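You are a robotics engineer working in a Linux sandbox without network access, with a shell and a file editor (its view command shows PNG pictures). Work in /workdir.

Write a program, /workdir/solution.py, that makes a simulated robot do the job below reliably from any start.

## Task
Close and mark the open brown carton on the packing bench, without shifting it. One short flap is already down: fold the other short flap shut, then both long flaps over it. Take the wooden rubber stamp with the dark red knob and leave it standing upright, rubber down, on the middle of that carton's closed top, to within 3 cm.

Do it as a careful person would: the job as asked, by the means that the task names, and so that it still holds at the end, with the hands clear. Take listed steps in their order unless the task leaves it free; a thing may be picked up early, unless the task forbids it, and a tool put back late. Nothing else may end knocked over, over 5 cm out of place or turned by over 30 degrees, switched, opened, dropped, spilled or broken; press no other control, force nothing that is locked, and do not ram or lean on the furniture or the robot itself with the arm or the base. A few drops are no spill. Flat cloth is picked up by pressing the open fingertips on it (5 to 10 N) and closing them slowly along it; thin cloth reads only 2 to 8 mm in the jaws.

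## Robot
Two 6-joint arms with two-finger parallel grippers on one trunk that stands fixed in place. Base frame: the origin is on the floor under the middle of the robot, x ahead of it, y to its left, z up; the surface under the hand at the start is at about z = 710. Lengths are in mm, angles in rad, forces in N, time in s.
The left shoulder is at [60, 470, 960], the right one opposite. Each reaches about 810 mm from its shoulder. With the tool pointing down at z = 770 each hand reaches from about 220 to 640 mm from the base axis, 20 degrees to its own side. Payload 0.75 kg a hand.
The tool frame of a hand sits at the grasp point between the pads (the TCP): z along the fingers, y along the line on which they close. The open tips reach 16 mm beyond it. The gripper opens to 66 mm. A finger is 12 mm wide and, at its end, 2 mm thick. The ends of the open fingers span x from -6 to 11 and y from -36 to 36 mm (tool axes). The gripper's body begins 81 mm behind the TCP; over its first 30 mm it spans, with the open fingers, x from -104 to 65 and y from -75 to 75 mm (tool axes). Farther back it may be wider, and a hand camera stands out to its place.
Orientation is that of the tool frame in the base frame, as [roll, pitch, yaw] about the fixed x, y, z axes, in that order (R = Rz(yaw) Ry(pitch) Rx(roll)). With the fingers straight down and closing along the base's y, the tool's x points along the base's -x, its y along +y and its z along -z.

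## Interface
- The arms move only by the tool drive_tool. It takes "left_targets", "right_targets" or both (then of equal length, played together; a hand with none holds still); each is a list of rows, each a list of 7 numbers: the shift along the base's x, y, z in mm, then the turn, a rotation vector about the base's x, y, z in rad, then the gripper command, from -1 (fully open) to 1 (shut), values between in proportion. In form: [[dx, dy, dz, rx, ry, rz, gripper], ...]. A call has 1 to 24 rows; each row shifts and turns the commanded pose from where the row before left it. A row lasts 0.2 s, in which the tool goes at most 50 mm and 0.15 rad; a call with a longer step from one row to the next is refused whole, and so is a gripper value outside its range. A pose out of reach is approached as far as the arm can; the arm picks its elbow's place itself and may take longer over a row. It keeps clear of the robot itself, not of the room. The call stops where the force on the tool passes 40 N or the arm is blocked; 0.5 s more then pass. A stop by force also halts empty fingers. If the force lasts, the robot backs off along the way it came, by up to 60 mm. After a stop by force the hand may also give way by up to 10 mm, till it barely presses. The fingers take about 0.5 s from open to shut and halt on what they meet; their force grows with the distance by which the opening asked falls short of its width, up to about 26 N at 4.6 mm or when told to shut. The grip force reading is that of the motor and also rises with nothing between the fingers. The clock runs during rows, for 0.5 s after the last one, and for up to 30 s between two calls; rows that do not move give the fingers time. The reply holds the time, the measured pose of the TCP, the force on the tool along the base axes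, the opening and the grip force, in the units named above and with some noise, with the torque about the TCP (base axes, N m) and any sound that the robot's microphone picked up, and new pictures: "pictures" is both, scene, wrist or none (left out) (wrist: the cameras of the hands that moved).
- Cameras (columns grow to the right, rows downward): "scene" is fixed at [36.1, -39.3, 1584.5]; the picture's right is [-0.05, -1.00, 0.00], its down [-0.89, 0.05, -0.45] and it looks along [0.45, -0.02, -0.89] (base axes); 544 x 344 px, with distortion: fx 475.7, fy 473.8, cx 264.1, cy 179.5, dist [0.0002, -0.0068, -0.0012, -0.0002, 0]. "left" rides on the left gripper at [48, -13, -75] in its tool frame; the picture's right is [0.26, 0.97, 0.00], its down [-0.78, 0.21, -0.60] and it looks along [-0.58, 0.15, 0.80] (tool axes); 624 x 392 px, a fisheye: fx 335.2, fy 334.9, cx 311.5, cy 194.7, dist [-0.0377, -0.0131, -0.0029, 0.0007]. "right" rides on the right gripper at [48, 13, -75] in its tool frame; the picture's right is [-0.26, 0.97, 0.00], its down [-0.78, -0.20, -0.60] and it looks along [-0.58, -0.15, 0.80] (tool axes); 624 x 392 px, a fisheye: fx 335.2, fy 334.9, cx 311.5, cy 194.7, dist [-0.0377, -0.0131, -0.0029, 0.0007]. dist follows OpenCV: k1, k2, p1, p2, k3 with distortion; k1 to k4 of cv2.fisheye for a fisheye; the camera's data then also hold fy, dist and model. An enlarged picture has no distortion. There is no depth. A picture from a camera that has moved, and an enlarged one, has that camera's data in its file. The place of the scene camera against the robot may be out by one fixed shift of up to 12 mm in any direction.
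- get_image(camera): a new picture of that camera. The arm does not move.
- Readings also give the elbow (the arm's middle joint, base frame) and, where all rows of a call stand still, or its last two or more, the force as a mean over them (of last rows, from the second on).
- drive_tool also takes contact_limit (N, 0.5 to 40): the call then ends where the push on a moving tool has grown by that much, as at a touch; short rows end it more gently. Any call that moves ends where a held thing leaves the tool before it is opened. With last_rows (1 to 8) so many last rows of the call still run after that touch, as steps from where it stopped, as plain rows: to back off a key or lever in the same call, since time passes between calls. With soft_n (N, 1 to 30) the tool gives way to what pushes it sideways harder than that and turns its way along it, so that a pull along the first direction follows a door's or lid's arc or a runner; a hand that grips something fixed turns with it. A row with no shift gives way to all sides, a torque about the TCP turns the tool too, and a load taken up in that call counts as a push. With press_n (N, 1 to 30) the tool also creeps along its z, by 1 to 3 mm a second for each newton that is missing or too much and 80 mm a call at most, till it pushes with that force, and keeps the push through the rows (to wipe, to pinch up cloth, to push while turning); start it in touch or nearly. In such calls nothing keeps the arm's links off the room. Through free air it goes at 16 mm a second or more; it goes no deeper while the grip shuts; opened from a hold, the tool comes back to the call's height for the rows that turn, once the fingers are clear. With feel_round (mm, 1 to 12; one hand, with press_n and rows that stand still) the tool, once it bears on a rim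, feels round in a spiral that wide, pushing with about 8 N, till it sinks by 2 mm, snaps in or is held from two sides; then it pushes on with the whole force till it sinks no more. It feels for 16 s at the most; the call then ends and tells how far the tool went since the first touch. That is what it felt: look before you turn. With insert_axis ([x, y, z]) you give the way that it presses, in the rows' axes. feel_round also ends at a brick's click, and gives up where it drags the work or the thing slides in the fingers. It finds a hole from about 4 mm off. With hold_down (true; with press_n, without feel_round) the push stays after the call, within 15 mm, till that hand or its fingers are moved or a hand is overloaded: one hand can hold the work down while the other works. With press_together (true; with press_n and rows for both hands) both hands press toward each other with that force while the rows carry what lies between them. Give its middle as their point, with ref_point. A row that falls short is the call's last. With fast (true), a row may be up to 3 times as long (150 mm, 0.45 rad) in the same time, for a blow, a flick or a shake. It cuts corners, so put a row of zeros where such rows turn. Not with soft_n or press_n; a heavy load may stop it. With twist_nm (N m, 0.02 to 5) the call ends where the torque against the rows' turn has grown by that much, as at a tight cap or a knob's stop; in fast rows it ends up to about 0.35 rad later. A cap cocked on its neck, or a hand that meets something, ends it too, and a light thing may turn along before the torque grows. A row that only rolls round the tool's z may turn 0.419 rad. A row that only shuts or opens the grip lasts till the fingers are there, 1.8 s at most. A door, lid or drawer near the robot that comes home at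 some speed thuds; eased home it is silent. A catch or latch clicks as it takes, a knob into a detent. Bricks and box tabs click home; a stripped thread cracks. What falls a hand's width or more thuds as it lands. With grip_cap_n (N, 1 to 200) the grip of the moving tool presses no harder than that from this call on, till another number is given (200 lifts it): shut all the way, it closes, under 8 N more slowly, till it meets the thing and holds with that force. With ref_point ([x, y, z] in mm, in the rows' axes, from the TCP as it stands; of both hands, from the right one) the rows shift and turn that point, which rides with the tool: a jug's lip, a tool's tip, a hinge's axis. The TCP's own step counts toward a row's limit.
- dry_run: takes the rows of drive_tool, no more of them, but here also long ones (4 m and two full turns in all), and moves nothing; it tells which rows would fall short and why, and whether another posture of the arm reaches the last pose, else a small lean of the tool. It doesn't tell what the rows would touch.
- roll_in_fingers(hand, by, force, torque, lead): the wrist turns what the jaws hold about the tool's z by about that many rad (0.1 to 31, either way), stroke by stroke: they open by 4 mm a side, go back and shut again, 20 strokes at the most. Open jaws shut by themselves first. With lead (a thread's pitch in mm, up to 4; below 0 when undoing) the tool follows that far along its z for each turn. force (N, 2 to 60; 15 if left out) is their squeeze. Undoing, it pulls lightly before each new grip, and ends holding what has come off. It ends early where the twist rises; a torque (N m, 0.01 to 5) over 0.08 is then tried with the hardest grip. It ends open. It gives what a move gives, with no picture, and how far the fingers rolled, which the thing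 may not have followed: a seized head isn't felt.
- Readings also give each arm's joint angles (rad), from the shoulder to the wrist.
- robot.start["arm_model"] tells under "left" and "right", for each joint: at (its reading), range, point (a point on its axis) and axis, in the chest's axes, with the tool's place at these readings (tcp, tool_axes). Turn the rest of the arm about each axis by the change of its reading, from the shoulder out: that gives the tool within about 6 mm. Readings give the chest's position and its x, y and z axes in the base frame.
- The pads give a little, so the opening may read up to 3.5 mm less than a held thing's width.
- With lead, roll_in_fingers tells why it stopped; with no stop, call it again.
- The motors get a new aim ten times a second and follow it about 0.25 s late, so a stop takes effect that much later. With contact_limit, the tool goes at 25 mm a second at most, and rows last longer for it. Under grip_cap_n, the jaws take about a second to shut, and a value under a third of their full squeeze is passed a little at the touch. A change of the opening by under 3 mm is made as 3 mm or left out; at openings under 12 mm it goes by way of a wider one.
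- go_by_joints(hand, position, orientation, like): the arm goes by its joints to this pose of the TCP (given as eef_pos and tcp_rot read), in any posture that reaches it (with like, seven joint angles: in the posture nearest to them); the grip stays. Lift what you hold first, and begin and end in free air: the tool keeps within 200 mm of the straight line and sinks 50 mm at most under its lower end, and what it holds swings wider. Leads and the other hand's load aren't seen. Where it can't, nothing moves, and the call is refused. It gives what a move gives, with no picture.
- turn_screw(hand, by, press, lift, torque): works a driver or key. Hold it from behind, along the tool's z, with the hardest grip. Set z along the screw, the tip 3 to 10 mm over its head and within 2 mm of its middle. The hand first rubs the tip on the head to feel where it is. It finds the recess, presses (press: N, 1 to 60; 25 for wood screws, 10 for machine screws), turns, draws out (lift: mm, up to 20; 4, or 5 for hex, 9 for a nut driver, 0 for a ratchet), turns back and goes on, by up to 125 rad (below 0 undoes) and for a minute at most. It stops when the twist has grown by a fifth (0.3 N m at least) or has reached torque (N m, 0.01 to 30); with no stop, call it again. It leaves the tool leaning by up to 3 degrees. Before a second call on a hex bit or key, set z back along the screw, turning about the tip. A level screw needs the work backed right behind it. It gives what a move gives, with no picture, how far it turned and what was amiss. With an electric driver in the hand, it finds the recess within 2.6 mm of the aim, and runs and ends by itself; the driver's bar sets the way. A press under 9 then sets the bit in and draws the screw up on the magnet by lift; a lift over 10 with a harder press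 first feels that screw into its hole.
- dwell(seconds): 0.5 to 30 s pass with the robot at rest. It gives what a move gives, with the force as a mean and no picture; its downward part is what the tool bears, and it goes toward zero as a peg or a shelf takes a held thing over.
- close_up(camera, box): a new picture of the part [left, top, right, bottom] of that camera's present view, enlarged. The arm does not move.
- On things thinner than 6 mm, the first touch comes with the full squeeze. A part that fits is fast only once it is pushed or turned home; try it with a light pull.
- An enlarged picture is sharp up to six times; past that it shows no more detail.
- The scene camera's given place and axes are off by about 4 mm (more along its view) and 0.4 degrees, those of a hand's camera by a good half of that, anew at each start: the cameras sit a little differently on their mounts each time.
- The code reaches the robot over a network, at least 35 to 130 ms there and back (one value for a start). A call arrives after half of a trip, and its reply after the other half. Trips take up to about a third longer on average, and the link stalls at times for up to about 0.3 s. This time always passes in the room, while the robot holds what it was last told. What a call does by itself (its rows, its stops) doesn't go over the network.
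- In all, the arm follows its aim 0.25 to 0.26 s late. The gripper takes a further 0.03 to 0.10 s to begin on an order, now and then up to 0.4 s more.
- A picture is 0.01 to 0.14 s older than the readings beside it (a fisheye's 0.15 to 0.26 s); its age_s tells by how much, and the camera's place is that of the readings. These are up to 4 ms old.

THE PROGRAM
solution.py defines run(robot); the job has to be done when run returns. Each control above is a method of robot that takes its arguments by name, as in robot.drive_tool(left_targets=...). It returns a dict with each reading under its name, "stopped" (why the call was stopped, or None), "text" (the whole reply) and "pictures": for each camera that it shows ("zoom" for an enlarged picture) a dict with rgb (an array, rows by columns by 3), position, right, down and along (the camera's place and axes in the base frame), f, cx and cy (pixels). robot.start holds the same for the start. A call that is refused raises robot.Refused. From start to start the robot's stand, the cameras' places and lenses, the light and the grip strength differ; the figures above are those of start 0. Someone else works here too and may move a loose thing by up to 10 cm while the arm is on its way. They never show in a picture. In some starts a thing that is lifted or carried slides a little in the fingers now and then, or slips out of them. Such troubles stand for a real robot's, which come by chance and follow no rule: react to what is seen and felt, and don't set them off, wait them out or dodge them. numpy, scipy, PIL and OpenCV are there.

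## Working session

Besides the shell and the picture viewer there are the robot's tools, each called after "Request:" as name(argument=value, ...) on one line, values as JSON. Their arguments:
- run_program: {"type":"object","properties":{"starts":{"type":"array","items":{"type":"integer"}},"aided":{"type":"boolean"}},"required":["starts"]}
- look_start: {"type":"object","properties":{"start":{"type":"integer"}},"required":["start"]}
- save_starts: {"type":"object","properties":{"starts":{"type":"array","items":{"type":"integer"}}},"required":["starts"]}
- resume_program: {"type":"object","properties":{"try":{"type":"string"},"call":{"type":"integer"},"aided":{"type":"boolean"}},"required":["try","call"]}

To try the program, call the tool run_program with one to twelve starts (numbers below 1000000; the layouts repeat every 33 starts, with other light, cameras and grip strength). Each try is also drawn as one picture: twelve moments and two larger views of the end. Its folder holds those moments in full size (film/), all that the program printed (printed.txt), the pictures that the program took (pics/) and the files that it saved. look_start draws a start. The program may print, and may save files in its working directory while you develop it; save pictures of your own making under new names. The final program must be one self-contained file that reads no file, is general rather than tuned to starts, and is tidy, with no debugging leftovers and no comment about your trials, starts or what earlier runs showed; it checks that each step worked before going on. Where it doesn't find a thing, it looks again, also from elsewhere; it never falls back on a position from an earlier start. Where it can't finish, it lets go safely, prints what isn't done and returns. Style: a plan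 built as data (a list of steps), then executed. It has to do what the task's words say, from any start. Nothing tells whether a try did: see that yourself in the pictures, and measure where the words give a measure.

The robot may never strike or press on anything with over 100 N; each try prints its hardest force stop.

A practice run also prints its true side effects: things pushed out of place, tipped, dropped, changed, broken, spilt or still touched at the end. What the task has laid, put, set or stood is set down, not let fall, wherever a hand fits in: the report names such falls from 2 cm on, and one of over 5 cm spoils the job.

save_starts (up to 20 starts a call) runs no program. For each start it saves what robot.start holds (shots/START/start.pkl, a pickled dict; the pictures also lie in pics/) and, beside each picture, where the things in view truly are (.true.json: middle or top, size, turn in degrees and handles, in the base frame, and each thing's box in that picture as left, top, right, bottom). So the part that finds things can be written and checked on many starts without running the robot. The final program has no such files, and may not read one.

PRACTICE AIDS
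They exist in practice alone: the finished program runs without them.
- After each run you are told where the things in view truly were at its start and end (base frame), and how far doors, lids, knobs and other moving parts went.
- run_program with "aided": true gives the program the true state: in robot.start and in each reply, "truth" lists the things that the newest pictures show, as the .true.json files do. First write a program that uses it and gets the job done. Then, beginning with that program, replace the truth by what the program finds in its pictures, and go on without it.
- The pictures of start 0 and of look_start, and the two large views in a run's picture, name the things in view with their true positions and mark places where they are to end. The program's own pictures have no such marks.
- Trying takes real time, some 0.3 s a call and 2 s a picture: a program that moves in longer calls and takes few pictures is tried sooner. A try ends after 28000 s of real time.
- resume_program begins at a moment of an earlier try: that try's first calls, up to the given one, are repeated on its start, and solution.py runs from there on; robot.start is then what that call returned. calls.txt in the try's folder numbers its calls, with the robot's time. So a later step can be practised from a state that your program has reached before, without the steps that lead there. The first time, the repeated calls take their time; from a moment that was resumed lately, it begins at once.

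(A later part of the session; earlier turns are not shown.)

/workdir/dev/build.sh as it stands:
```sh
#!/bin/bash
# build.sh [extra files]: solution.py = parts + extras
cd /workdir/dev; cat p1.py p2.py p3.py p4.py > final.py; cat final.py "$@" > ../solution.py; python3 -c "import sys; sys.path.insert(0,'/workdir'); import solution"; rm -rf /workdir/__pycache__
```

```bash
cd /workdir/dev && ./build.sh; wc /workdir/solution.py; cat /workdir/solution.py | sed -n 1,420p
```

```text
  982  5675 49049 /workdir/solution.py
"""Close the open carton on the bench and stand the rubber stamp on the middle of its top.

Carton and stamp are found by fitting the outlines of simple shapes to the pictures. Lengths are in mm, forces in N,
angles in degrees.
"""
from collections import Counter, namedtuple
from itertools import product

import cv2
import numpy as np
from scipy.spatial.transform import Rotation

UP = np.array([0.0, 0.0, 1.0])
BENCH_Z = 710.0
BENCH_RGB = np.array([200.0, 175.0, 95.0])
WORK_AREA = ((120.0, 720.0), (-660.0, 660.0))
NONE, CARD, WOOD, KNOB = range(4)

# The carton in its own frame: origin under its middle, y along its length. A flap stands at 0 and is shut at -90;
# leeway is how far off its middle it may be pushed.
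CARTON_HALF = np.array([58.5, 84.0, 63.5])
CARTON_TOP = 134.0
CARD_HALF = 1.5
Flap = namedtuple("Flap", "hinge outward length width leeway")
FLAPS = {
    "short a": Flap(np.array([0.0, -82.0, 128.0]), np.array([0.0, -1.0, 0.0]), 57.0, 104.0, 0.0),
    "short b": Flap(np.array([0.0, 82.0, 128.0]), np.array([0.0, 1.0, 0.0]), 57.0, 104.0, 0.0),
    "long a": Flap(np.array([-57.0, 0.0, 133.0]), np.array([-1.0, 0.0, 0.0]), 57.0, 161.0, 20.0),
    "long b": Flap(np.array([57.0, 0.0, 133.0]), np.array([1.0, 0.0, 0.0]), 57.0, 161.0, 20.0),
}
SHORT_FLAPS, LONG_FLAPS = ("short a", "short b"), ("long a", "long b")
STANDING, SHUT = 5.0, -90.0
FLAP_ANGLES = (SHUT, -70.0, -55.0, -40.0, -25.0, -10.0, STANDING, 20.0, 40.0, 60.0)

# The stamp in its own frame: origin in the middle of the knob, z up the handle. HANDLE: (depth, radius).
KNOB_HEIGHT, KNOB_RADIUS = 61.0, 14.0
BLOCK_HALF, BLOCK_DEPTH = np.array([12.5, 27.5, 8.5]), 49.5
HANDLE = [(0, 14.0), (4, 12.3), (8, 10.8), (12, 9.3), (16, 7.7), (20, 6.4), (24, 6.0), (28, 6.1), (32, 6.3), (36, 6.6), (41, 8.4)]

# The robot. FINGER: cross-sections along the tool's z as (z, x from, x to, y from, y to), y counted from the pad.
# Beyond LONGEST_SPAN from shoulder to wrist the arm is so straight that its friction reads as a collision.
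UPPER_ARM, FOREARM, HAND_LENGTH, FINGERTIP, LONGEST_SPAN = 306.0, 300.0, 200.0, 16.0, 575.0
FINGER = [(17, -6, 7, 0, 3), (-15, -17, 18, 0, 15), (-45, -28, 30, 2, 27), (-72, -22, 22, 4, 27)]
FINGERS_DOWN = np.diag([-1.0, 1.0, -1.0])
OPEN, CLOSED, WIDEST = -1.0, 1.0, 66.0
HAND_SLANT = 3.5
PARK = {"left": np.array([250.0, 380.0, 1030.0]), "right": np.array([250.0, -400.0, 1030.0])}
CLEAR_Z, CARRY_Z = BENCH_Z + 250.0, BENCH_Z + CARTON_TOP + KNOB_HEIGHT + 32.0

CARTON_MATCH, STAMP_MATCH = 0.5, 0.36
CENTRED, UPRIGHT = 22.0, 20.0
TRIES, ROUNDS = 6, 30


class Trouble(Exception):
    """A step did not go as planned."""


# ---------------------------------------------------------------- shapes

def unit(v):
    return v / np.linalg.norm(v, axis=-1, keepdims=True)


def dot(a, b):
    return (a * b).sum(-1)


def turn(axis, degrees):
    return Rotation.from_rotvec(np.radians(degrees) * unit(np.asarray(axis, float))).as_matrix()


def angle_between(a, b):
    return np.degrees(np.arccos(np.clip(dot(unit(a), unit(b)), -1, 1)))


def bearing(v):
    return np.degrees(np.arctan2(v[1], v[0]))


def at_height(point, height):
    return np.array([point[0], point[1], height])


def ramp(x, low, high):
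    return np.clip((x - low) / (high - low), 0, 1)


class Pose(namedtuple("Pose", "rot pos")):
    def apply(self, points):
        return points @ self.rot.T + self.pos

    def local(self, points):
        return (points - self.pos) @ self.rot

    def shifted(self, shift):
        return Pose(self.rot, self.pos + shift)

    def at_height(self, height):
        return Pose(self.rot, at_height(self.pos, height))

    def no_lower_than(self, height):
        return self.at_height(max(height, self.pos[2]))

    def way_to(self, other):
        """The shift and the rotation vector that lead to another pose."""
        return np.concatenate([other.pos - self.pos, Rotation.from_matrix(other.rot @ self.rot.T).as_rotvec()])


class Box(namedtuple("Box", "pose half colour")):
    def hit(self, origin, rays):
        """Distance along each ray to the box (inf: missed), and the axis of the face that it meets."""
        start, step = self.pose.local(origin), rays @ self.pose.rot + 1e-12
        near = (-np.sign(step) * self.half - start) / step
        far = (np.sign(step) * self.half - start) / step
        entry = near.max(1)
        return np.where((entry < far.min(1)) & (entry > 0), entry, np.inf), near.argmax(1)

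    def outline(self, origin, spacing):
        """Points on the edges, with the edges' directions."""
        points, tangents = [], []
        for axis, first, second in product(range(3), (1.0, -1.0), (1.0, -1.0)):
            count = int(2 * self.half[axis] / spacing)
            edge = np.tile(np.insert([first, second], axis, 0), (count, 1))
            edge[:, axis] = (np.arange(count) + 0.5) / max(count, 1) * 2 - 1
            points.append(self.pose.apply(edge * self.half))
            tangents.append(np.tile(self.pose.rot[:, axis], (count, 1)))
        return np.vstack(points), np.vstack(tangents)

    def distance(self, points):
        outside = np.abs(self.pose.local(points)) - self.half
        return np.linalg.norm(np.maximum(outside, 0), axis=-1) + np.minimum(outside.max(-1), 0)


class Ball(namedtuple("Ball", "centre radius colour")):
    def hit(self, origin, rays):
        offset = self.centre - origin
        along = rays @ offset
        gap = self.radius ** 2 - offset @ offset + along ** 2
        return np.where(gap > 0, along - np.sqrt(np.abs(gap)), np.inf), np.zeros(len(rays), int)

    def outline(self, origin, spacing):
        distance = np.linalg.norm(self.centre - origin)
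        sight = (self.centre - origin) / distance
        side = unit(np.cross(sight, np.eye(3)[np.abs(sight).argmin()]))
        angles = np.linspace(0, 2 * np.pi, int(2 * np.pi * self.radius / spacing), endpoint=False)[:, None]
        radial = np.cos(angles) * side + np.sin(angles) * np.cross(sight, side)
        sine = min(self.radius / distance, 0.99)
        return self.centre + self.radius * (radial * np.sqrt(1 - sine ** 2) - sight * sine), np.cross(sight, radial)


STAMP = [Box(Pose(np.eye(3), -BLOCK_DEPTH * UP), BLOCK_HALF, WOOD)] + [Ball(-depth * UP, r, KNOB) for depth, r in HANDLE]

# How the stamp can rest (standing, on its broad side, on one end): its turn, the knob's height, the distinct yaws.
STAMP_RESTS = [
    (np.eye(3), KNOB_HEIGHT, range(0, 180, 20)),
    (turn([0, 1, 0], 88), KNOB_RADIUS, range(0, 360, 15)),
    (turn([1, 0, 0], 108), KNOB_RADIUS, range(0, 360, 15)),
]


def is_lying(rot):
    return angle_between(rot[:, 2], UP) > 30


def resting_height(rot):
    """How high the stamp's knob is over what the stamp rests on at that turn."""
    return max(KNOB_RADIUS, KNOB_HEIGHT * rot[2, 2] + np.abs(rot[2, :2]) @ BLOCK_HALF[:2])


def flap_direction(flap, degrees):
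    return np.sin(np.radians(degrees)) * flap.outward + np.cos(np.radians(degrees)) * UP


def carton_shape(angles):
    """The body, and each flap that is named at its angle."""
    shape = [Box(Pose(np.eye(3), CARTON_HALF[2] * UP), CARTON_HALF, CARD)]
    for name, angle in angles.items():
        flap = FLAPS[name]
        along, direction = np.cross(UP, flap.outward), flap_direction(flap, angle)
        axes = np.column_stack([along, direction, np.cross(along, direction)])
        half = np.array([flap.width / 2, flap.length / 2, CARD_HALF])
        shape.append(Box(Pose(axes, flap.hinge + direction * flap.length / 2), half, CARD))
    return shape


def first_hit(shape, origin, rays):
    """For each ray: the distance to the shape, a label for the surface met (-1: none), and its colour."""
    distances, faces = map(np.array, zip(*[part.hit(origin, rays) for part in shape]))
    nearest, each = distances.argmin(0), np.arange(len(rays))
    distance = distances[nearest, each]
    colour = np.where(np.isfinite(distance), np.array([part.colour for part in shape])[nearest], NONE)
    label = np.where(colour == NONE, -1, np.where(colour == KNOB, -2, 3 * nearest + faces[nearest, each]))
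    return distance, label, colour


def finger_sections(opening, side, count=14):
    """Corner points of one finger's cross-sections in the tool frame, from the tip to the root."""
    table = np.array(FINGER, float)
    depths = np.linspace(table[0, 0], table[-1, 0], count)
    rows = np.column_stack([np.interp(-depths, -table[:, 0], column) for column in table.T])
    return np.array([[[x, side * (opening / 2 + y), z] for x in (x0, x1) for y in (y0, y1)] for z, x0, x1, y0, y1 in rows])


# ---------------------------------------------------------------- pictures

def bench_colour(rgb):
    """The lit bench top's colour in a picture, by which that camera's brightness and cast are taken out."""
    pixels = cv2.GaussianBlur(rgb.astype(np.float32), (0, 0), 1.0).reshape(-1, 3)
    red, green, blue = pixels.T
    wood = (green > 1.2 * blue) & (red > 0.9 * green) & (red < 1.45 * green) & (green > 30) & (red < 248)
    if wood.sum() < 500:
        return BENCH_RGB
    return np.median(pixels[wood & (green >= np.median(green[wood]))], axis=0)


class View:
    """A picture with its camera model and a map for each colour that the shapes have."""

    def __init__(self, picture, bench, tool=None, opening=0.0):
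        self.picture, self.on_hand = picture, tool is not None
        axes = np.column_stack([picture[key] for key in ("right", "down", "along")])
        self.camera = Pose(Rotation.from_matrix(axes).as_matrix(), np.array(picture["position"], float))
        self.pivot = tool.pos if self.on_hand else self.camera.pos
        self.focal = np.array([picture["f"], picture.get("fy", picture["f"])])
        self.centre = np.array([picture["cx"], picture["cy"]])
        self.size = np.array(picture["rgb"].shape[1::-1])
        self.unhidden = np.ones(picture["rgb"].shape[:2], np.uint8)
        if self.on_hand:
            for side in (-1, 1):
                corners = np.clip(self.project(tool.apply(finger_sections(opening, side))), -4000, 4000)
                for near, far in zip(corners, corners[1:]):
                    cv2.fillConvexPoly(self.unhidden, cv2.convexHull(np.vstack([near, far]).astype(np.int32)), 0)
            self.unhidden = cv2.erode(self.unhidden, np.ones((7, 7), np.uint8))
        rgb = cv2.GaussianBlur(picture["rgb"].astype(np.float32), (0, 0), 0.8) * (BENCH_RGB / bench).astype(np.float32)
        red, green, blue = np.moveaxis(rgb, 2, 0)
        hue, paleness = (green - blue) / np.maximum(red - blue, 3), green / (red + 1)
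        warm = ramp((red - blue) / (red + 8), 0.12, 0.24)
        card = warm * ramp(hue, 0.40, 0.50) * ramp(hue, 0.70, 0.63)
        wood = warm * ramp(paleness, 0.42, 0.62) * ramp(hue + paleness, 1.39, 1.30)
        knob = warm * ramp(red, 115, 85) * ramp(paleness, 0.18, 0.30) * ramp(paleness, 0.68, 0.52) * ramp(hue, 0.55, 0.45)
        self.colours = np.dstack([np.zeros_like(hue), card, wood, knob])
        self.tones = np.dstack([np.log(rgb + 15), 2 * warm * np.clip(hue, 0, 1)])
        self.blurred = {}

    def project(self, points):
        x, y, z = np.moveaxis(self.camera.local(points), -1, 0)
        radius = np.hypot(x, y) + 1e-9
        k = self.picture.get("dist")
        if self.picture.get("model") == "fisheye":
            angle = np.minimum(np.arctan2(radius, z), 1.5)
            spread = angle * np.polyval([k[3], k[2], k[1], k[0], 1], angle * angle)
        else:
            spread = np.minimum(radius / np.maximum(z, 1e-3), 1.5)
            if k is not None:
                spread = spread * np.polyval([k[4], k[1], k[0], 1], spread * spread)
        return np.stack([x, y], -1) * (spread / radius)[..., None] * self.focal + self.centre

    def scale(self, point):
        """Pixels per millimetre at a point."""
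        return self.focal[0] / np.linalg.norm(point - self.camera.pos)

    def in_line(self, point, height):
        """The point at another height that looks the same from the camera."""
        sight = point - self.camera.pos
        return self.camera.pos + sight * (height - self.camera.pos[2]) / sight[2]

    def shows(self, pixels):
        inside = np.all((pixels >= 3) & (pixels < self.size - 3), axis=-1)
        column, row = np.moveaxis(np.clip(pixels, 0, self.size - 1).astype(int), -1, 0)
        return inside & (self.unhidden[row, column] > 0)

    def sample(self, pixels, blur):
        """Colour maps and tones at the pixels (an array of rows by columns by 2), blurred."""
        if blur not in self.blurred:
            self.blurred[blur] = [cv2.GaussianBlur(image, (0, 0), blur) for image in (self.colours, self.tones)]
        pixels = pixels.astype(np.float32)
        return [cv2.remap(image, pixels, None, cv2.INTER_LINEAR, borderMode=cv2.BORDER_REPLICATE) for image in self.blurred[blur]]

    def patches(self, colour, radius, height, count):
        """Places within reach, at that height, where a patch of that colour and radius shows; the clearest first."""
        pitch = radius / 6
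        xs, ys = (np.arange(low, high, pitch) for low, high in WORK_AREA)
        grid = np.stack(np.meshgrid(xs, ys, [height], indexing="ij"), -1)[:, :, 0]
        pixels = self.project(grid)
        plan = self.sample(pixels, 0.8)[0][..., colour] * self.shows(pixels)
        strength = cv2.GaussianBlur(plan, (0, 0), 3.5) - 0.5 * cv2.GaussianBlur(plan, (0, 0), 9)
        peak = (strength == cv2.dilate(strength, np.ones((13, 13), np.uint8))) & (strength > 0.15)
        return grid[peak][np.argsort(-strength[peak])[:count]]


class Outline:
    """The edges of a shape that a view should show at a pose, and how well it shows them at poses near that one."""

    def __init__(self, view, shape, pose, parts=None):
        self.view, self.scale = view, view.scale(pose.pos)
        origin = pose.local(view.camera.pos)
        edges = [part.outline(origin, max(6.0 / self.scale, 1.5)) for part in (parts or shape)]
        points, tangents = np.vstack([edge[0] for edge in edges]), np.vstack([edge[1] for edge in edges])
        visible = first_hit(shape, origin, unit(points - origin))[0] > np.linalg.norm(points - origin, axis=1) - 1.0
        points, across = points[visible], unit(np.cross(points - origin, tangents)[visible] + 1e-9)

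        def beside(sign):
            _, label, colour = first_hit(shape, origin, unit(points + 0.25 * sign * across - origin))
            past_a_slit = first_hit(shape, origin, unit(points + 6.0 * sign * across - origin))[2]
            return label, np.where(colour == NONE, past_a_slit, colour)

        (label_a, colour_a), (label_b, colour_b) = beside(1), beside(-1)
        pixels = view.project(pose.apply(points))
        keep = (label_a != label_b) & view.shows(pixels)
        self.share = keep.sum() / max((label_a != label_b).sum(), 1)
        self.points = points[keep]
        self.normals = unit(view.project(pose.apply(points + 0.25 * across))[keep] - pixels[keep] + 1e-9)
        self.sides = (np.eye(4)[colour_a[keep]] - np.eye(4)[colour_b[keep]]).astype(np.float32)
        self.coloured = self.sides.any(1)
        self.usable = len(self.points) >= 12

    def evidence(self, points, tolerance):
        """Colour contrast (-1 to 1) and edge strength (0 to 1) for each row of placed points; tolerance in mm."""
        pixels = self.view.project(points)
        reach = 2 ** (np.round(2 * np.log2(np.clip(tolerance * self.scale, 1.4, 22))) / 2)
        colour_a, tone_a = self.view.sample(pixels + reach * self.normals, 0.5 * reach)
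        colour_b, tone_b = self.view.sample(pixels - reach * self.normals, 0.5 * reach)
        contrast = np.clip(np.einsum("ijk,jk->ij", colour_a - colour_b, self.sides), -1, 1)
        step = np.sqrt(np.einsum("ijk,ijk->ij", tone_a - tone_b, tone_a - tone_b))
        return contrast, step / (step + 0.6)

    def score(self, points, tolerance):
        contrast, edge = self.evidence(points, tolerance)
        return (contrast + edge).mean(1)


# pose: where the hand has to be sent; seen: the same as the slanting hand's camera has it; match: 0 to 1;
# share: how much of the outline is in view.
Fit = namedtuple("Fit", "pose seen score match share")


def fit(view, shape, pose, shift, spin, tolerances):
    """Refine a shape's pose in a view. shift (mm) and spin (degrees about the base axes) tell how far it may be out.

    A hand is turned some degrees away from its reading; that slant is found along with the pose.
    """
    slant = HAND_SLANT if view.on_hand else 0.0
    sigma = np.concatenate([np.ones(3) * shift, np.radians(np.ones(3) * spin), np.radians(np.ones(3) * slant)])
    rng = np.random.default_rng(0)

    def placed(steps):
        steps = steps * sigma
        rot, pos = Rotation.from_rotvec(steps[:, 3:6]).as_matrix() @ pose.rot, pose.pos + steps[:, :3]
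        leaning = Rotation.from_rotvec(steps[:, 6:]).as_matrix()
        return Pose(rot, pos), Pose(leaning @ rot, np.einsum("nij,nj->ni", leaning, pos - view.pivot) + view.pivot)

    def single(step):
        return [Pose(batch.rot[0], batch.pos[0]) for batch in placed(step[None])]

    mean, spread, trials = np.zeros(9), np.eye(9), 1200
    for tolerance in tolerances:
        outline = Outline(view, shape, single(mean)[1])
        if not outline.usable:
            return Fit(pose, pose, 0.0, 0.0, outline.share)
        for _ in range(6):
            steps = rng.multivariate_normal(mean, spread, trials)
            seen = placed(steps)[1]
            points = outline.points @ seen.rot.transpose(0, 2, 1) + seen.pos[:, None]
            best = steps[np.argsort(0.002 * (steps ** 2).sum(1) - outline.score(points, tolerance))[:30]]
            spread = 0.8 * (best - mean).T @ (best - mean) / len(best) + 0.2 * spread
            mean, trials = best.mean(0), 300
        spread = 2.0 * spread
    found, seen = single(mean)
    outline = Outline(view, shape, seen)
    if outline.coloured.sum() < 6:
        return Fit(pose, pose, 0.0, 0.0, outline.share)
    contrast, edge = (row[0] for row in outline.evidence(seen.apply(outline.points)[None], 1.5 * tolerances[-1]))
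    return Fit(found, seen, float((contrast + edge).mean()), float(contrast[outline.coloured].mean()), outline.share)


def likeliest(view, shape, seeds, span, tolerance, count):
    """Slide each seed pose over the bench by up to span; the poses that suit the view best."""
    steps = np.arange(-span, span + 0.1, 0.7 * tolerance)
    offsets = np.stack(np.meshgrid(steps, steps, [0.0]), -1).reshape(-1, 3)
    ranked = []
    for seed in seeds:
        outline = Outline(view, shape, seed)
        if outline.usable and outline.share > 0.4:
            scores = outline.score(seed.apply(outline.points) + offsets[:, None], tolerance)
            ranked.append((scores.max(), seed.shifted(offsets[scores.argmax()])))
    return [pose for _, pose in sorted(ranked, key=lambda entry: -entry[0])[:count]]


def best_of(fits, least_match):
    return max((found for found in fits if found and found.match >= least_match), key=lambda found: found.score, default=None)


def fit_carton(view, angles, pose):
    return fit(view, carton_shape(angles), pose, 10, (0, 0, 2), (8, 4, 2, 1))


def fit_stamp(view, pose, shift, spin):
    return fit(view, STAMP, pose, shift, spin, (3, 1.5, 0.8, 0.5))


def search_stamp(view, knob, floors):
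    """The stamp with its knob in line with a place: standing or lying, on any of the floors."""
    seeds = [Pose(turn(UP, yaw) @ rest, view.in_line(knob, floor + height))
             for floor in floors for rest, height, yaws in STAMP_RESTS for yaw in yaws]
    return best_of((fit_stamp(view, pose, 6, (5, 5, 8)) for pose in likeliest(view, STAMP, seeds, 8.5, 3, 4)), STAMP_MATCH)


def flap_misfit(view, seen, angles, name):
    """For each of FLAP_ANGLES: how much of the view, in areas of that flap, is not as the flap at this angle has it.

    Each face of the carton should show as card in one even tone, and the rest as something else.
    """
    flap, pitch = FLAPS[name], 3.0
    reach = np.arange(-flap.length, flap.length, pitch)
    sweep = np.stack(np.meshgrid(np.arange(-flap.width / 2, flap.width / 2, pitch), reach, reach), -1).reshape(-1, 3)
    sweep = sweep[(sweep[:, 2] >= 0) & (np.hypot(sweep[:, 1], sweep[:, 2]) <= flap.length)]
    points = flap.hinge + sweep @ np.array([np.cross(UP, flap.outward), flap.outward, UP])
    pixels = view.project(seen.apply(points))
    chosen = np.unique(np.round(pixels / (pitch * view.scale(seen.pos))), axis=0, return_index=True)[1]
```

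```bash
cat /workdir/solution.py | sed -n 420,700p
```

```text
    chosen = np.unique(np.round(pixels / (pitch * view.scale(seen.pos))), axis=0, return_index=True)[1]
    chosen = chosen[view.shows(pixels[chosen])]
    misfit = np.zeros(len(FLAP_ANGLES))
    if len(chosen) == 0:
        return misfit
    colours, tones = (row[0] for row in view.sample(pixels[chosen][None], 1.0))
    origin, opening = seen.local(view.camera.pos), 2
    for index, angle in enumerate(FLAP_ANGLES):
        labels = first_hit(carton_shape({**angles, name: angle}), origin, unit(points[chosen] - origin))[1]
        for label in np.unique(labels):
            card, tone = colours[labels == label, CARD], tones[labels == label, 0]
            if label < 0:
                misfit[index] += card.sum()
            elif label == opening:
                misfit[index] += 0.35 * len(card)
            else:
                misfit[index] += np.minimum(1 - card + np.abs(tone - np.median(tone)) / 1.2, 1).sum()
    return misfit * pitch ** 2 / (flap.width * flap.length)


# ---------------------------------------------------------------- arms

def hand_axes(yaw, tilt, lean):
    """Tool axes with the camera facing the bearing yaw and the fingers tilted from straight down toward the bearing lean."""
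    return turn(UP, lean) @ turn([0, 1, 0], -tilt) @ turn(UP, yaw - lean) @ FINGERS_DOWN


def hand_points(opening):
    """Points on the hand in the tool frame, and the room that each should keep."""
    fingers = np.vstack([finger_sections(opening, side, 7).reshape(-1, 3) for side in (-1, 1)])
    body = np.array(list(product((-104, -60, -20, 25, 65), (-75, -38, 0, 38, 75), (-81, -111))), float)
    wrist = np.array(list(product((-60, 0, 50), (-45, 0, 45), (-150, -190, -230))), float)
    points = np.vstack([fingers, body, wrist])
    return points, 15 * ramp(points[:, 2], 10, -40)


def room(rots, positions, opening, carton, shape):
    """For each hand pose, the room that it has to spare toward the bench and the carton."""
    points, margin = hand_points(opening)
    cloud = points @ rots.transpose(0, 2, 1) + positions[..., None, :]
    gaps = [cloud[..., 2] - carton.pos[2]] + [part.distance(carton.local(cloud)) for part in shape]
    return (np.min(gaps, axis=0) - margin).min(1)


def crowding(spare, wanted):
    """A cost for having less room to spare than is wanted; inf where there is none."""
    return np.where(spare > -3, (np.maximum(wanted - spare, 0) / 5) ** 2, np.inf)


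class Arm:
    """One arm: its readings, the pose that it was last sent to, and its moves."""

    def __init__(self, robot, side):
        start = robot.start
        self.robot, self.side, self.grip = robot, side, OPEN
        self.read(start)
        self.aim, self.posture = self.pose, list(start[f"{side}_joint angles"])
        self.shoulder = np.add(start["chest position"], start["arm_model"][side]["point"][1])
        camera = start["pictures"][side]
        self.lens = self.pose.local(np.array(camera["position"]))
        self.sight = unit(np.array(camera["along"]) - 0.2 * np.array(camera["down"])) @ self.pose.rot

    def read(self, reply):
        turned = Rotation.from_euler("xyz", reply[f"{self.side}_tcp_rot"]).as_matrix()
        self.pose = Pose(turned, np.array(reply[f"{self.side}_eef_pos"]))
        self.lift, self.opening = reply[f"{self.side}_ft_force"][2], reply[f"{self.side}_opening"]

    def holds(self):
        return self.grip == CLOSED and 6 < self.opening < 34

    def strain(self, rots, positions):
        """For each pose, how awkward it is for the arm: far out, or with the wrist straight or much turned; inf: no way."""
        x_axis, y_axis, z_axis = np.moveaxis(rots, -1, 0)
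        wrist = positions - HAND_LENGTH * z_axis - self.shoulder
        span, outward = np.linalg.norm(wrist, axis=-1), unit(wrist * [1, 1, 0])
        rise = np.arcsin(wrist[:, 2] / span)
        upper, fore = (rise + sign * np.arccos(np.clip((a * a + span * span - b * b) / (2 * a * span), -1, 1))
                       for sign, a, b in ((1, UPPER_ARM, FOREARM), (-1, FOREARM, UPPER_ARM)))
        forearm = np.cos(fore)[:, None] * outward + np.sin(fore)[:, None] * UP
        sideways, bend_axis = np.cross(UP, outward), unit(np.cross(forearm, z_axis) + 1e-9)
        bend, roll = angle_between(forearm, z_axis), angle_between(bend_axis, sideways)
        twist = np.degrees(np.abs(np.arctan2(dot(x_axis, bend_axis), dot(y_axis, bend_axis))))
        cost = (np.maximum(span - 510, 0) / 22) ** 2 + (np.maximum(32 - bend, 0) / 10) ** 2
        cost += (roll / 50) ** 2 + (twist / 90) ** 2
        possible = (span < LONGEST_SPAN) & (dot(wrist, outward) > 120) & (np.degrees(upper) > 11)
        possible &= (bend < 118) & (roll < 110) & (twist < 160)
        return np.where(possible, cost, np.inf)

    def reaches(self, *poses):
        """Whether the arm can go through the poses from where it is."""
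        rows = [[*start.way_to(end).tolist(), self.grip] for start, end in zip((self.aim, *poses), poses)]
        return "fall short" not in self.robot.dry_run(**{f"{self.side}_targets": rows})["text"]

    def drive(self, rows):
        for first in range(0, len(rows), 24):
            reply = self.robot.drive_tool(**{f"{self.side}_targets": rows[first:first + 24]}, pictures="none")
            self.read(reply)
            if reply["stopped"] or "out of reach" in reply["text"]:
                self.aim = self.pose
                raise Trouble(f"the {self.side} arm was stopped: {reply['stopped'] or 'out of reach'}")

    def move(self, *poses, pace=35.0, rest=0):
        """Go through the poses in straight lines, pace mm a row, then stand still for some rows."""
        rows = []
        for pose in poses:
            whole = self.aim.way_to(pose)
            count = int(max(np.linalg.norm(whole[:3]) / pace, np.linalg.norm(whole[3:]) / 0.12)) + 1
            rows += [[*(whole / count).tolist(), self.grip]] * count
            self.aim = pose
        self.drive(rows + [[0.0] * 6 + [self.grip]] * rest)

    def set_grip(self, grip):
        self.grip = grip
        self.move(rest=4)

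    def steer(self, point, pace=7.0):
        """Head for a point, making up for how far the soft joints now trail their aim."""
        self.move(Pose(self.aim.rot, point + np.clip(self.aim.pos - self.pose.pos, -25, 25)), pace=pace)

    def settle(self, point, within=2.0):
        for _ in range(4):
            if np.linalg.norm(self.pose.pos - point) < within or self.lift > 12:
                break
            self.steer(point)

    def lower(self, lowest):
        """Go down in small steps as far as that height; if the hand meets something before, ease off and return True."""
        friction = [5.5]
        while self.pose.pos[2] > lowest:
            before = self.pose.pos[2]
            self.move(self.aim.shifted(-3 * UP))
            sunk = before - self.pose.pos[2]
            if self.lift > np.median(friction) + (4 if sunk < 1.2 else 12):
                self.move(self.aim.shifted(5 * UP))
                return True
            if sunk > 2:
                friction.append(self.lift)
        return False

    def touches_near(self, height, leeway):
        return self.lower(height - leeway) and self.pose.pos[2] < height + leeway

    def watching(self, point, distance):
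        """The pose from which the hand's camera has a point between the open fingers."""
        heading = bearing(point - self.shoulder)
        rot = hand_axes(heading, 20, heading)
        return Pose(rot, point - rot @ (self.lens + distance * self.sight))

    def withdraw(self):
        """Draw the fingers back along themselves, a little upward."""
        back = -self.pose.rot[:, 2]
        self.move(self.pose.shifted(25 * back + 15 * UP), self.pose.shifted(60 * back + 25 * UP), pace=12)

    def rise(self):
        if self.aim.pos[2] < CLEAR_Z:
            self.move(self.aim.at_height(CLEAR_Z), pace=20)

    def park(self):
        if self.holds():
            raise Trouble(f"the {self.side} hand still holds the stamp")
        home = Pose(FINGERS_DOWN, PARK[self.side])
        if np.linalg.norm(self.aim.pos - home.pos) < 1:
            return
        self.rise()
        self.grip = OPEN
        for pose in (home, self.aim.at_height(home.pos[2])):
            if self.reaches(pose):
                self.move(pose)
                break
        if np.linalg.norm(self.pose.pos - home.pos) > 15:
            self.read(self.robot.go_by_joints(hand=self.side, position=home.pos.tolist(), orientation=[np.pi, 0.0, np.pi],
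                                              like=self.posture))
            self.aim = home


# ---------------------------------------------------------------- the job

Sighting = namedtuple("Sighting", "view fit")
Grasp = namedtuple("Grasp", "arm pick place end")


class Job:
    """What is known of the carton and the stamp, and the ways to look at and handle them."""

    def __init__(self, robot):
        self.robot = robot
        self.arms = {side: Arm(robot, side) for side in PARK}
        self.bench = {camera: bench_colour(picture["rgb"]) for camera, picture in robot.start["pictures"].items()}
        self.carton = None
        self.angles = {**dict.fromkeys(FLAPS, STANDING), "short b": SHUT}
        self.miss = None
        self.surveyor = None
        self.top_clear = True
        self.taken_from = None
        self.sights_tried = []
        self.folds = Counter()

    # Looking

    def as_view(self, camera, picture):
        arm = self.arms.get(camera)
        return View(picture, self.bench[camera], arm.pose, arm.opening) if arm else View(picture, self.bench[camera])

    def view(self, camera):
        return self.as_view(camera, self.robot.get_image(camera=camera)["pictures"][camera])

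    def enlarged(self, camera, view, point, radius):
        half = max(radius * view.scale(point), 20)
        middle = np.clip(view.project(point), 0, view.size)
        box = np.concatenate([np.maximum(middle - half, 0), np.minimum(middle + half, view.size)])
        return self.as_view(camera, self.robot.close_up(camera=camera, box=box.astype(int).tolist())["pictures"]["zoom"])

    def look_around(self, sight):
        """Try a search with the scene camera, then with the hands' cameras from several places."""
        self.park()
        found = sight("scene")
        for (x, y), (side, sign) in product(((400, 200), (380, -30), (540, 120), (280, 60)), (("right", -1), ("left", 1))):
            if found:
                break
            arm = self.arms[side]
            self.park(but=arm)
            arm.move(arm.watching(np.array([x, sign * y, BENCH_Z + 40]), 440), rest=2)
            found = sight(side)
        return found

    def sight_carton(self, camera):
        """The carton in that camera's view: near where it was, or else wherever card shows."""
        view, shape = self.view(camera), carton_shape(self.angles)
        searches = [([self.carton], 110, 1)] if self.carton else []
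        yaws = np.arange(-84, 90, 12) + bearing(self.carton.rot[:, 0]) if self.carton else np.arange(0, 360, 12)
        for place in view.patches(CARD, 95, BENCH_Z + 120, 3):
            searches.append(([Pose(turn(UP, yaw), at_height(place, BENCH_Z)) for yaw in yaws], 63, 3))
        for seeds, span, count in searches:
            guesses = likeliest(view, shape, seeds, span, 9, count)
            if guesses:
                close = self.enlarged(camera, view, guesses[0].pos + 100 * UP, 150)
                found = best_of((fit_carton(close, self.angles, guess) for guess in guesses), CARTON_MATCH)
                if found:
                    self.carton = found.pose
                    return Sighting(close, found)
        return None

    def sight_stamp(self, camera):
        """The stamp in that camera's view, wherever dark red shows."""
        view, fits = self.view(camera), []
        for place in view.patches(KNOB, KNOB_RADIUS, BENCH_Z + 70, 6):
            floors = [BENCH_Z + 7]
            if self.over_carton(view.in_line(place, BENCH_Z + CARTON_TOP + 40), 40):
                floors.append(BENCH_Z + CARTON_TOP)
            fits.append(search_stamp(self.enlarged(camera, view, place, 90), place, floors))
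            if best_of(fits, 0.6):
                break
        return best_of(fits, STAMP_MATCH)

    def over_carton(self, point, margin=0.0):
        return np.all(np.abs(self.carton.local(point)[:2]) < CARTON_HALF[:2] + margin)

    def read_flaps(self, sightings):
        """The flaps' angles by all sightings together. Short flaps that lie under a long one are shut."""
        angles = dict(self.angles)
        for name in LONG_FLAPS + SHORT_FLAPS:
            if name in SHORT_FLAPS and any(angles[cover] == SHUT for cover in LONG_FLAPS):
                angles[name] = SHUT
                continue
            misfit = sum(flap_misfit(view, found.seen, angles, name) for view, found in sightings)
            if misfit[FLAP_ANGLES.index(angles[name])] > misfit.min() + 0.14:
                angles[name] = FLAP_ANGLES[misfit.argmin()]
        return angles

    def stamp_miss(self, sightings):
        """From the middle of the top to the stamp, if every sighting shows it standing there."""
        misses = []
        for view, carton in sightings:
            top = carton.seen.apply(CARTON_TOP * UP)[2]
            places = [place for place in view.patches(KNOB, KNOB_RADIUS, top + KNOB_HEIGHT, 3) if self.over_carton(place, 10)]
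            stamp = best_of((search_stamp(view, place, [top]) for place in places), STAMP_MATCH)
            if not stamp or angle_between(stamp.seen.rot[:, 2], carton.seen.rot[:, 2]) > UPRIGHT:
                return None
            eye, knob = carton.seen.local(view.camera.pos), carton.seen.local(stamp.seen.pos)
            knob = eye + (knob - eye) * (CARTON_TOP + KNOB_HEIGHT - eye[2]) / (knob - eye)[2]
            misses.append(self.carton.rot @ at_height(knob, 0))
```

```bash
cat /workdir/solution.py | sed -n 700,990p
```

```text
            misses.append(self.carton.rot @ at_height(knob, 0))
        return np.mean(misses, axis=0)

    def survey(self, arm=None):
        """Measure the carton with the scene camera and a hand's own, and see how its flaps and the stamp are."""
        self.surveyor = None
        self.park()
        sightings = [self.sight_carton("scene")]
        if not (self.carton or self.look_around(self.sight_carton)):
            raise Trouble("the open carton is not to be seen")
        arm = arm or min(self.arms.values(), key=lambda each: np.linalg.norm(each.shoulder - self.carton.pos))
        self.park(but=arm)
        arm.move(arm.watching(at_height(self.carton.pos, BENCH_Z + 103), 320), rest=2)
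        sightings.append(self.sight_carton(arm.side))
        if not sightings[-1]:
            self.look_around(self.sight_carton)
            raise Trouble(f"the {arm.side} hand does not see the carton")
        sightings = [sighting for sighting in sightings if sighting]
        angles = self.read_flaps(sightings) if self.top_clear else self.angles
        if angles != self.angles:
            self.angles = angles
            self.carton = fit_carton(sightings[-1].view, angles, self.carton).pose
        self.miss = self.stamp_miss(sightings) if self.flaps_shut(FLAPS) else None
        self.surveyor = arm

    def survey_with(self, arm):
        """Have this hand measure the carton itself, since each hand is off its readings in its own way."""
        if self.surveyor is not arm:
            angles = self.angles
            self.survey(arm)
            if self.angles != angles:
                raise Trouble("a flap is not as it was")

    def confirm_carton(self, arm, leeway):
        view, shape = self.view(arm.side), carton_shape(self.angles)
        for guess in likeliest(view, shape, [self.carton], 110, 9, 1):
            found = fit_carton(view, self.angles, guess)
            if found.match > CARTON_MATCH and np.linalg.norm((found.pose.pos - self.carton.pos)[:2]) > leeway:
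                raise Trouble("the carton has been moved")

    # Flaps

    def flaps_shut(self, names):
        return all(self.angles[name] == SHUT for name in names)

    def fingertip_path(self, name, arm):
        """From beside a flap, over its arc, to just above its shut place; wider if it leans out or was missed before."""
        flap, radius = FLAPS[name], 41.0
        along = np.cross(UP, flap.outward)
        pivot = flap.hinge + along * np.clip(self.carton.local(arm.shoulder) @ along, -flap.leeway, flap.leeway)
        lead_in = [(35, 41), (22, 41), (10, 41)]
        if self.angles[name] > STANDING or self.folds[name]:
            lead_in = [(65, 20), (53, 23), (42, 28), (31, 33), (21, 37), (10, 40)]
        path = [pivot + out * flap.outward + up * UP for out, up in lead_in]
        path += [pivot + radius * flap_direction(flap, angle) + 2 * UP for angle in np.linspace(0, -75, 7)]
        return self.carton.apply(np.array(path))

    def choose_push(self, name):
        """The arm and tool axes that follow a flap's path with most ease and room, the camera facing the carton."""
        inward = bearing(-self.carton.rot @ FLAPS[name].outward)
        options = np.array(list(product(range(-90, 91, 30), range(0, 46, 5), range(0, 360, 15))))
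        rots = np.array([hand_axes(inward + askew, tilt, lean) for askew, tilt, lean in options])
        others = carton_shape({other: angle for other, angle in self.angles.items() if other != name and angle != SHUT})
        best, least = None, np.inf
        for arm in self.arms.values():
            path = self.fingertip_path(name, arm)
            beside, upright, shut = (path[index] - FINGERTIP * rots[..., 2] for index in (0, -7, -1))
            past_it = room(rots, beside, 0, self.carton, carton_shape(self.angles))
            past_others = np.min([room(rots, stop, 0, self.carton, others) for stop in (beside, upright, shut)], axis=0)
            cost = np.mean([arm.strain(rots, stop) for stop in (beside * [1, 1, 0] + CLEAR_Z * UP, beside, shut)], axis=0)
            cost += (options[:, 0] / 70) ** 2 + (options[:, 1] / 30) ** 2 + 0.3 * (arm is not self.surveyor)
            cost += crowding(past_it + 8, 16) + crowding(past_others, 12)
            if cost.min() < least:
                best, least = (arm, rots[cost.argmin()]), cost.min()
        if not best:
            raise Trouble("the flap is out of reach")
        return best

    def fold(self, names):
        """Push the nearest of these flaps that is still up through its arc with the shut fingers, and press it home."""
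        name = min((name for name in names if self.angles[name] != SHUT),
                   key=lambda name: np.linalg.norm(self.carton.apply(FLAPS[name].hinge)[:2]))
        arm, rot = self.choose_push(name)
        self.survey_with(arm)
        path = self.fingertip_path(name, arm) - FINGERTIP * rot[:, 2]
        arm.move(Pose(rot, at_height(path[0], CLEAR_Z)), rest=2)
        self.confirm_carton(arm, 20)
        self.folds[name] += 1
        arm.set_grip(CLOSED)
        arm.move(Pose(rot, path[0] + 25 * UP), pace=20)
        for point in path:
            arm.steer(point)
        if not arm.touches_near(self.carton.apply(FLAPS[name].hinge)[2] + 6 - FINGERTIP * rot[2, 2], 12):
            raise Trouble("the fingers did not come to rest on the shut flap")
        self.angles = {**self.angles, name: SHUT}
        arm.rise()

    # The stamp

    def stamp_in_place(self):
        return self.miss is not None and np.linalg.norm(self.miss) < CENTRED

    @staticmethod
    def approach(rots, stamp):
        """Where the TCP is to look at the stamp, to be just short of it, and to grip its knob."""
        knobs = ((-45, 0, 110), (0, 0, 45), (0, 0, 7 if is_lying(stamp.rot) else 2))
        return [stamp.pos - rots @ np.array(knob, float) for knob in knobs]

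    def knob_place(self, rot):
        """Where the knob is when the stamp rests on the middle of the top at that turn."""
        return self.carton.apply(CARTON_TOP * UP) + at_height(25 * rot[:, 2], resting_height(rot))

    def stamp_ends(self, rot):
        """Turns in which the stamp may be set on the top, each with a cost.

        A fallen stamp that cannot be stood up in one go is laid there first, with its knob toward an arm.
        """
        ends = [(turn(UP, yaw), 0.0) for yaw in range(0, 360, 10)]
        if is_lying(rot):
            for arm, askew in product(self.arms.values(), (-30, 0, 30)):
                yaw = bearing(arm.shoulder - self.carton.pos) + askew - bearing(rot[:, 2])
                ends.append((turn(UP, yaw) @ rot, 15.0))
        return ends

    def choose_grasp(self, stamp, barred):
        """The way to take and place the stamp with most ease and room, the jaws square to its handle; none like the barred."""
        shape, start = carton_shape(self.angles), stamp.rot if is_lying(stamp.rot) else np.eye(3)
        floor = self.carton.pos[2] + CARTON_TOP * self.over_carton(stamp.pos)
        stamp = stamp.no_lower_than(floor + KNOB_RADIUS + 2)
        picks = start @ np.array([hand_axes(yaw, tilt, yaw) for tilt in range(-132, 133, 4) for yaw in range(0, 360, 10)])
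        stops, lifted = self.approach(picks, stamp), at_height(stamp.pos, CARRY_Z)
        pick_cost = crowding(np.min([room(picks, stop, WIDEST, self.carton, shape) for stop in stops], axis=0), 12)
        pick_cost += (angle_between(picks[..., 2], -UP) / 40) ** 2
        best, least = None, np.inf
        for arm in self.arms.values():
            sights = picks @ arm.sight
            taking = pick_cost + np.max([arm.strain(picks, stop) for stop in stops + [lifted]], axis=0)
            taking += 3 * ramp(angle_between(sights, -UP), 35, 80)
            taking += sum(3 * ramp(angle_between(sights, tried), 25, 5) for tried in self.sights_tried)
            for grasp in (grasp for grasp in barred if grasp.arm is arm):
                taking[Rotation.from_matrix(picks @ grasp.pick.T).magnitude() < np.radians(13)] = np.inf
            for end, end_cost in self.stamp_ends(start):
                swing, knob = Rotation.from_matrix(end @ start.T), self.knob_place(end)
                cost = taking + end_cost + (swing.magnitude() / 1.6) ** 2
                rots, cost = picks[cost < least], cost[cost < least]
                above = at_height(knob, CARRY_Z)
                places, between = swing.as_matrix() @ rots, (lifted + above) / 2
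                midway = Rotation.from_rotvec(swing.as_rotvec() / 2).as_matrix() @ rots
                cost += np.max([arm.strain(midway, between), arm.strain(places, above), arm.strain(places, knob)], axis=0)
                cost += crowding(room(midway, between, WIDEST, self.carton, shape), 20)
                cost += crowding(room(places, knob, WIDEST, self.carton, shape), 12)
                if cost.min(initial=np.inf) < least:
                    best, least = Grasp(arm, rots[cost.argmin()], places[cost.argmin()], end), cost.min()
        if not best:
            raise Trouble("no hand can take the stamp where it is")
        return best

    def reachable_grasp(self, stamp):
        """The best grasp whose whole way the parked arm can follow."""
        self.park()
        barred = []
        while len(barred) < 25:
            arm, pick, place, end = grasp = self.choose_grasp(stamp, barred)
            lookout, _, grip = (Pose(pick, stop) for stop in self.approach(pick, stamp))
            goal = Pose(place, self.knob_place(end))
            if arm.reaches(lookout.no_lower_than(CLEAR_Z), lookout, grip.shifted(-15 * UP), grip.at_height(CARRY_Z),
                           goal.at_height(CARRY_Z), goal):
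                return grasp
            barred.append(grasp)
        raise Trouble("the stamp is out of reach")

    def take_stamp(self, arm, rot, stamp):
        """Go to the knob in three stages, measuring it anew at each, and grip it. Returns where it was."""
        self.sights_tried.append(rot @ arm.sight)
        lookout = Pose(rot, self.approach(rot, stamp)[0])
        arm.move(lookout.no_lower_than(CLEAR_Z), lookout, pace=25, rest=2)
        view = self.view(arm.side)
        guesses = likeliest(view, STAMP, [stamp.shifted(rise * UP) for rise in (-15, 0, 15)], 30, 3, 2)
        found = best_of((fit_stamp(view, guess, 6, (3, 3, 6)) for guess in guesses), STAMP_MATCH)
        spare = 16 if is_lying(stamp.rot) else 6
        for stage in (1, 2):
            if not found:
                break
            point = self.approach(rot, found.pose)[stage] + spare * UP
            arm.steer(point, pace=12)
            arm.settle(point, within=4)
            arm.move(rest=1)
            found = best_of([fit_stamp(self.view(arm.side), found.pose, 4, (2, 2, 3))], STAMP_MATCH)
        if not found:
            raise Trouble("the stamp is not where it was")
        point = self.approach(rot, found.pose)[2]
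        arm.settle(at_height(point, arm.pose.pos[2]))
        arm.lower(point[2] + (-8 if is_lying(stamp.rot) else 1))
        self.taken_from = arm.pose
        arm.set_grip(CLOSED)
        if not arm.holds():
            raise Trouble("the fingers missed the knob")
        return found.pose

    @staticmethod
    def bring_down(arm, pose):
        """Lower what the hand holds toward that pose; True if it comes to rest there."""
        arm.settle(at_height(pose.pos, arm.pose.pos[2]), within=3)
        arm.move(arm.aim.at_height(pose.pos[2] + 24), pace=6)
        arm.steer(at_height(pose.pos, arm.pose.pos[2] - 4))
        return arm.touches_near(pose.pos[2], 30)

    def move_stamp(self):
        """Take the stamp by its knob and set it on the middle of the top."""
        found = self.look_around(self.sight_stamp)
        if not found:
            raise Trouble("the stamp is not to be seen")
        self.top_clear = not self.over_carton(found.pose.pos, 20)
        arm, pick, place, end = self.reachable_grasp(found.pose)
        self.survey_with(arm)
        self.park()
        stamp = self.take_stamp(arm, pick, found.pose)
        self.top_clear = False
        offset = place @ arm.pose.local(stamp.pos)
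        goal = Pose(place, (self.knob_place(end) if self.miss is None else stamp.pos - self.miss) - offset)
        arm.move(arm.aim.at_height(CARRY_Z), pace=15)
        arm.move(arm.aim.shifted(np.clip(CARRY_Z - arm.pose.pos[2], 0, 25) * UP))
        arm.move(goal.at_height(arm.aim.pos[2]), pace=15, rest=2)
        if not arm.holds():
            raise Trouble("the stamp has slipped out of the fingers")
        self.confirm_carton(arm, 40)
        if not self.bring_down(arm, goal):
            raise Trouble("the stamp does not come to rest on the top")
        arm.set_grip(OPEN)
        arm.withdraw()

    # Ending a step

    def park(self, but=None):
        for arm in self.arms.values():
            if arm is not but:
                arm.park()

    def let_go(self):
        """Put back what a hand still holds, and take both hands out of the way."""
        for arm, _ in product(self.arms.values(), range(3)):
            try:
                if arm.holds():
                    arm.rise()
                    arm.move(self.taken_from.at_height(CLEAR_Z), pace=15)
                    self.bring_down(arm, self.taken_from)
                    arm.set_grip(OPEN)
                if arm.aim.pos[2] < CLEAR_Z:
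                    arm.withdraw()
                arm.park()
            except (Trouble, self.robot.Refused) as trouble:
                print(f"While clearing the hands: {trouble}")


Step = namedtuple("Step", "task act check")

PLAN = [
    Step("fold the short flap shut", lambda job: job.fold(SHORT_FLAPS), lambda job: job.flaps_shut(SHORT_FLAPS)),
    Step("fold one long flap over it", lambda job: job.fold(LONG_FLAPS), lambda job: any(job.flaps_shut([name]) for name in LONG_FLAPS)),
    Step("fold the other long flap", lambda job: job.fold(LONG_FLAPS), lambda job: job.flaps_shut(LONG_FLAPS)),
    Step("stand the stamp on the middle of the top", Job.move_stamp, Job.stamp_in_place),
]


def run(robot):
    """Look, do the first step that is not yet seen to be done, and look again."""
    job, undone, tries = Job(robot), PLAN, Counter()
    for _ in range(ROUNDS):
        try:
            job.survey(job.surveyor)
            undone = [step for step in PLAN if not step.check(job)]
            if not undone or tries[undone[0].task] == TRIES:
                break
            tries[undone[0].task] += 1
            undone[0].act(job)
        except (Trouble, robot.Refused) as trouble:
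            print(f"Setback: {trouble}")
            job.let_go()
    job.let_go()
    for step in undone:
        print(f"Not done: {step.task}")
    if not undone:
        print(f"The carton is shut, and the stamp stands {np.linalg.norm(job.miss):.0f} mm from the middle of its top.")
```

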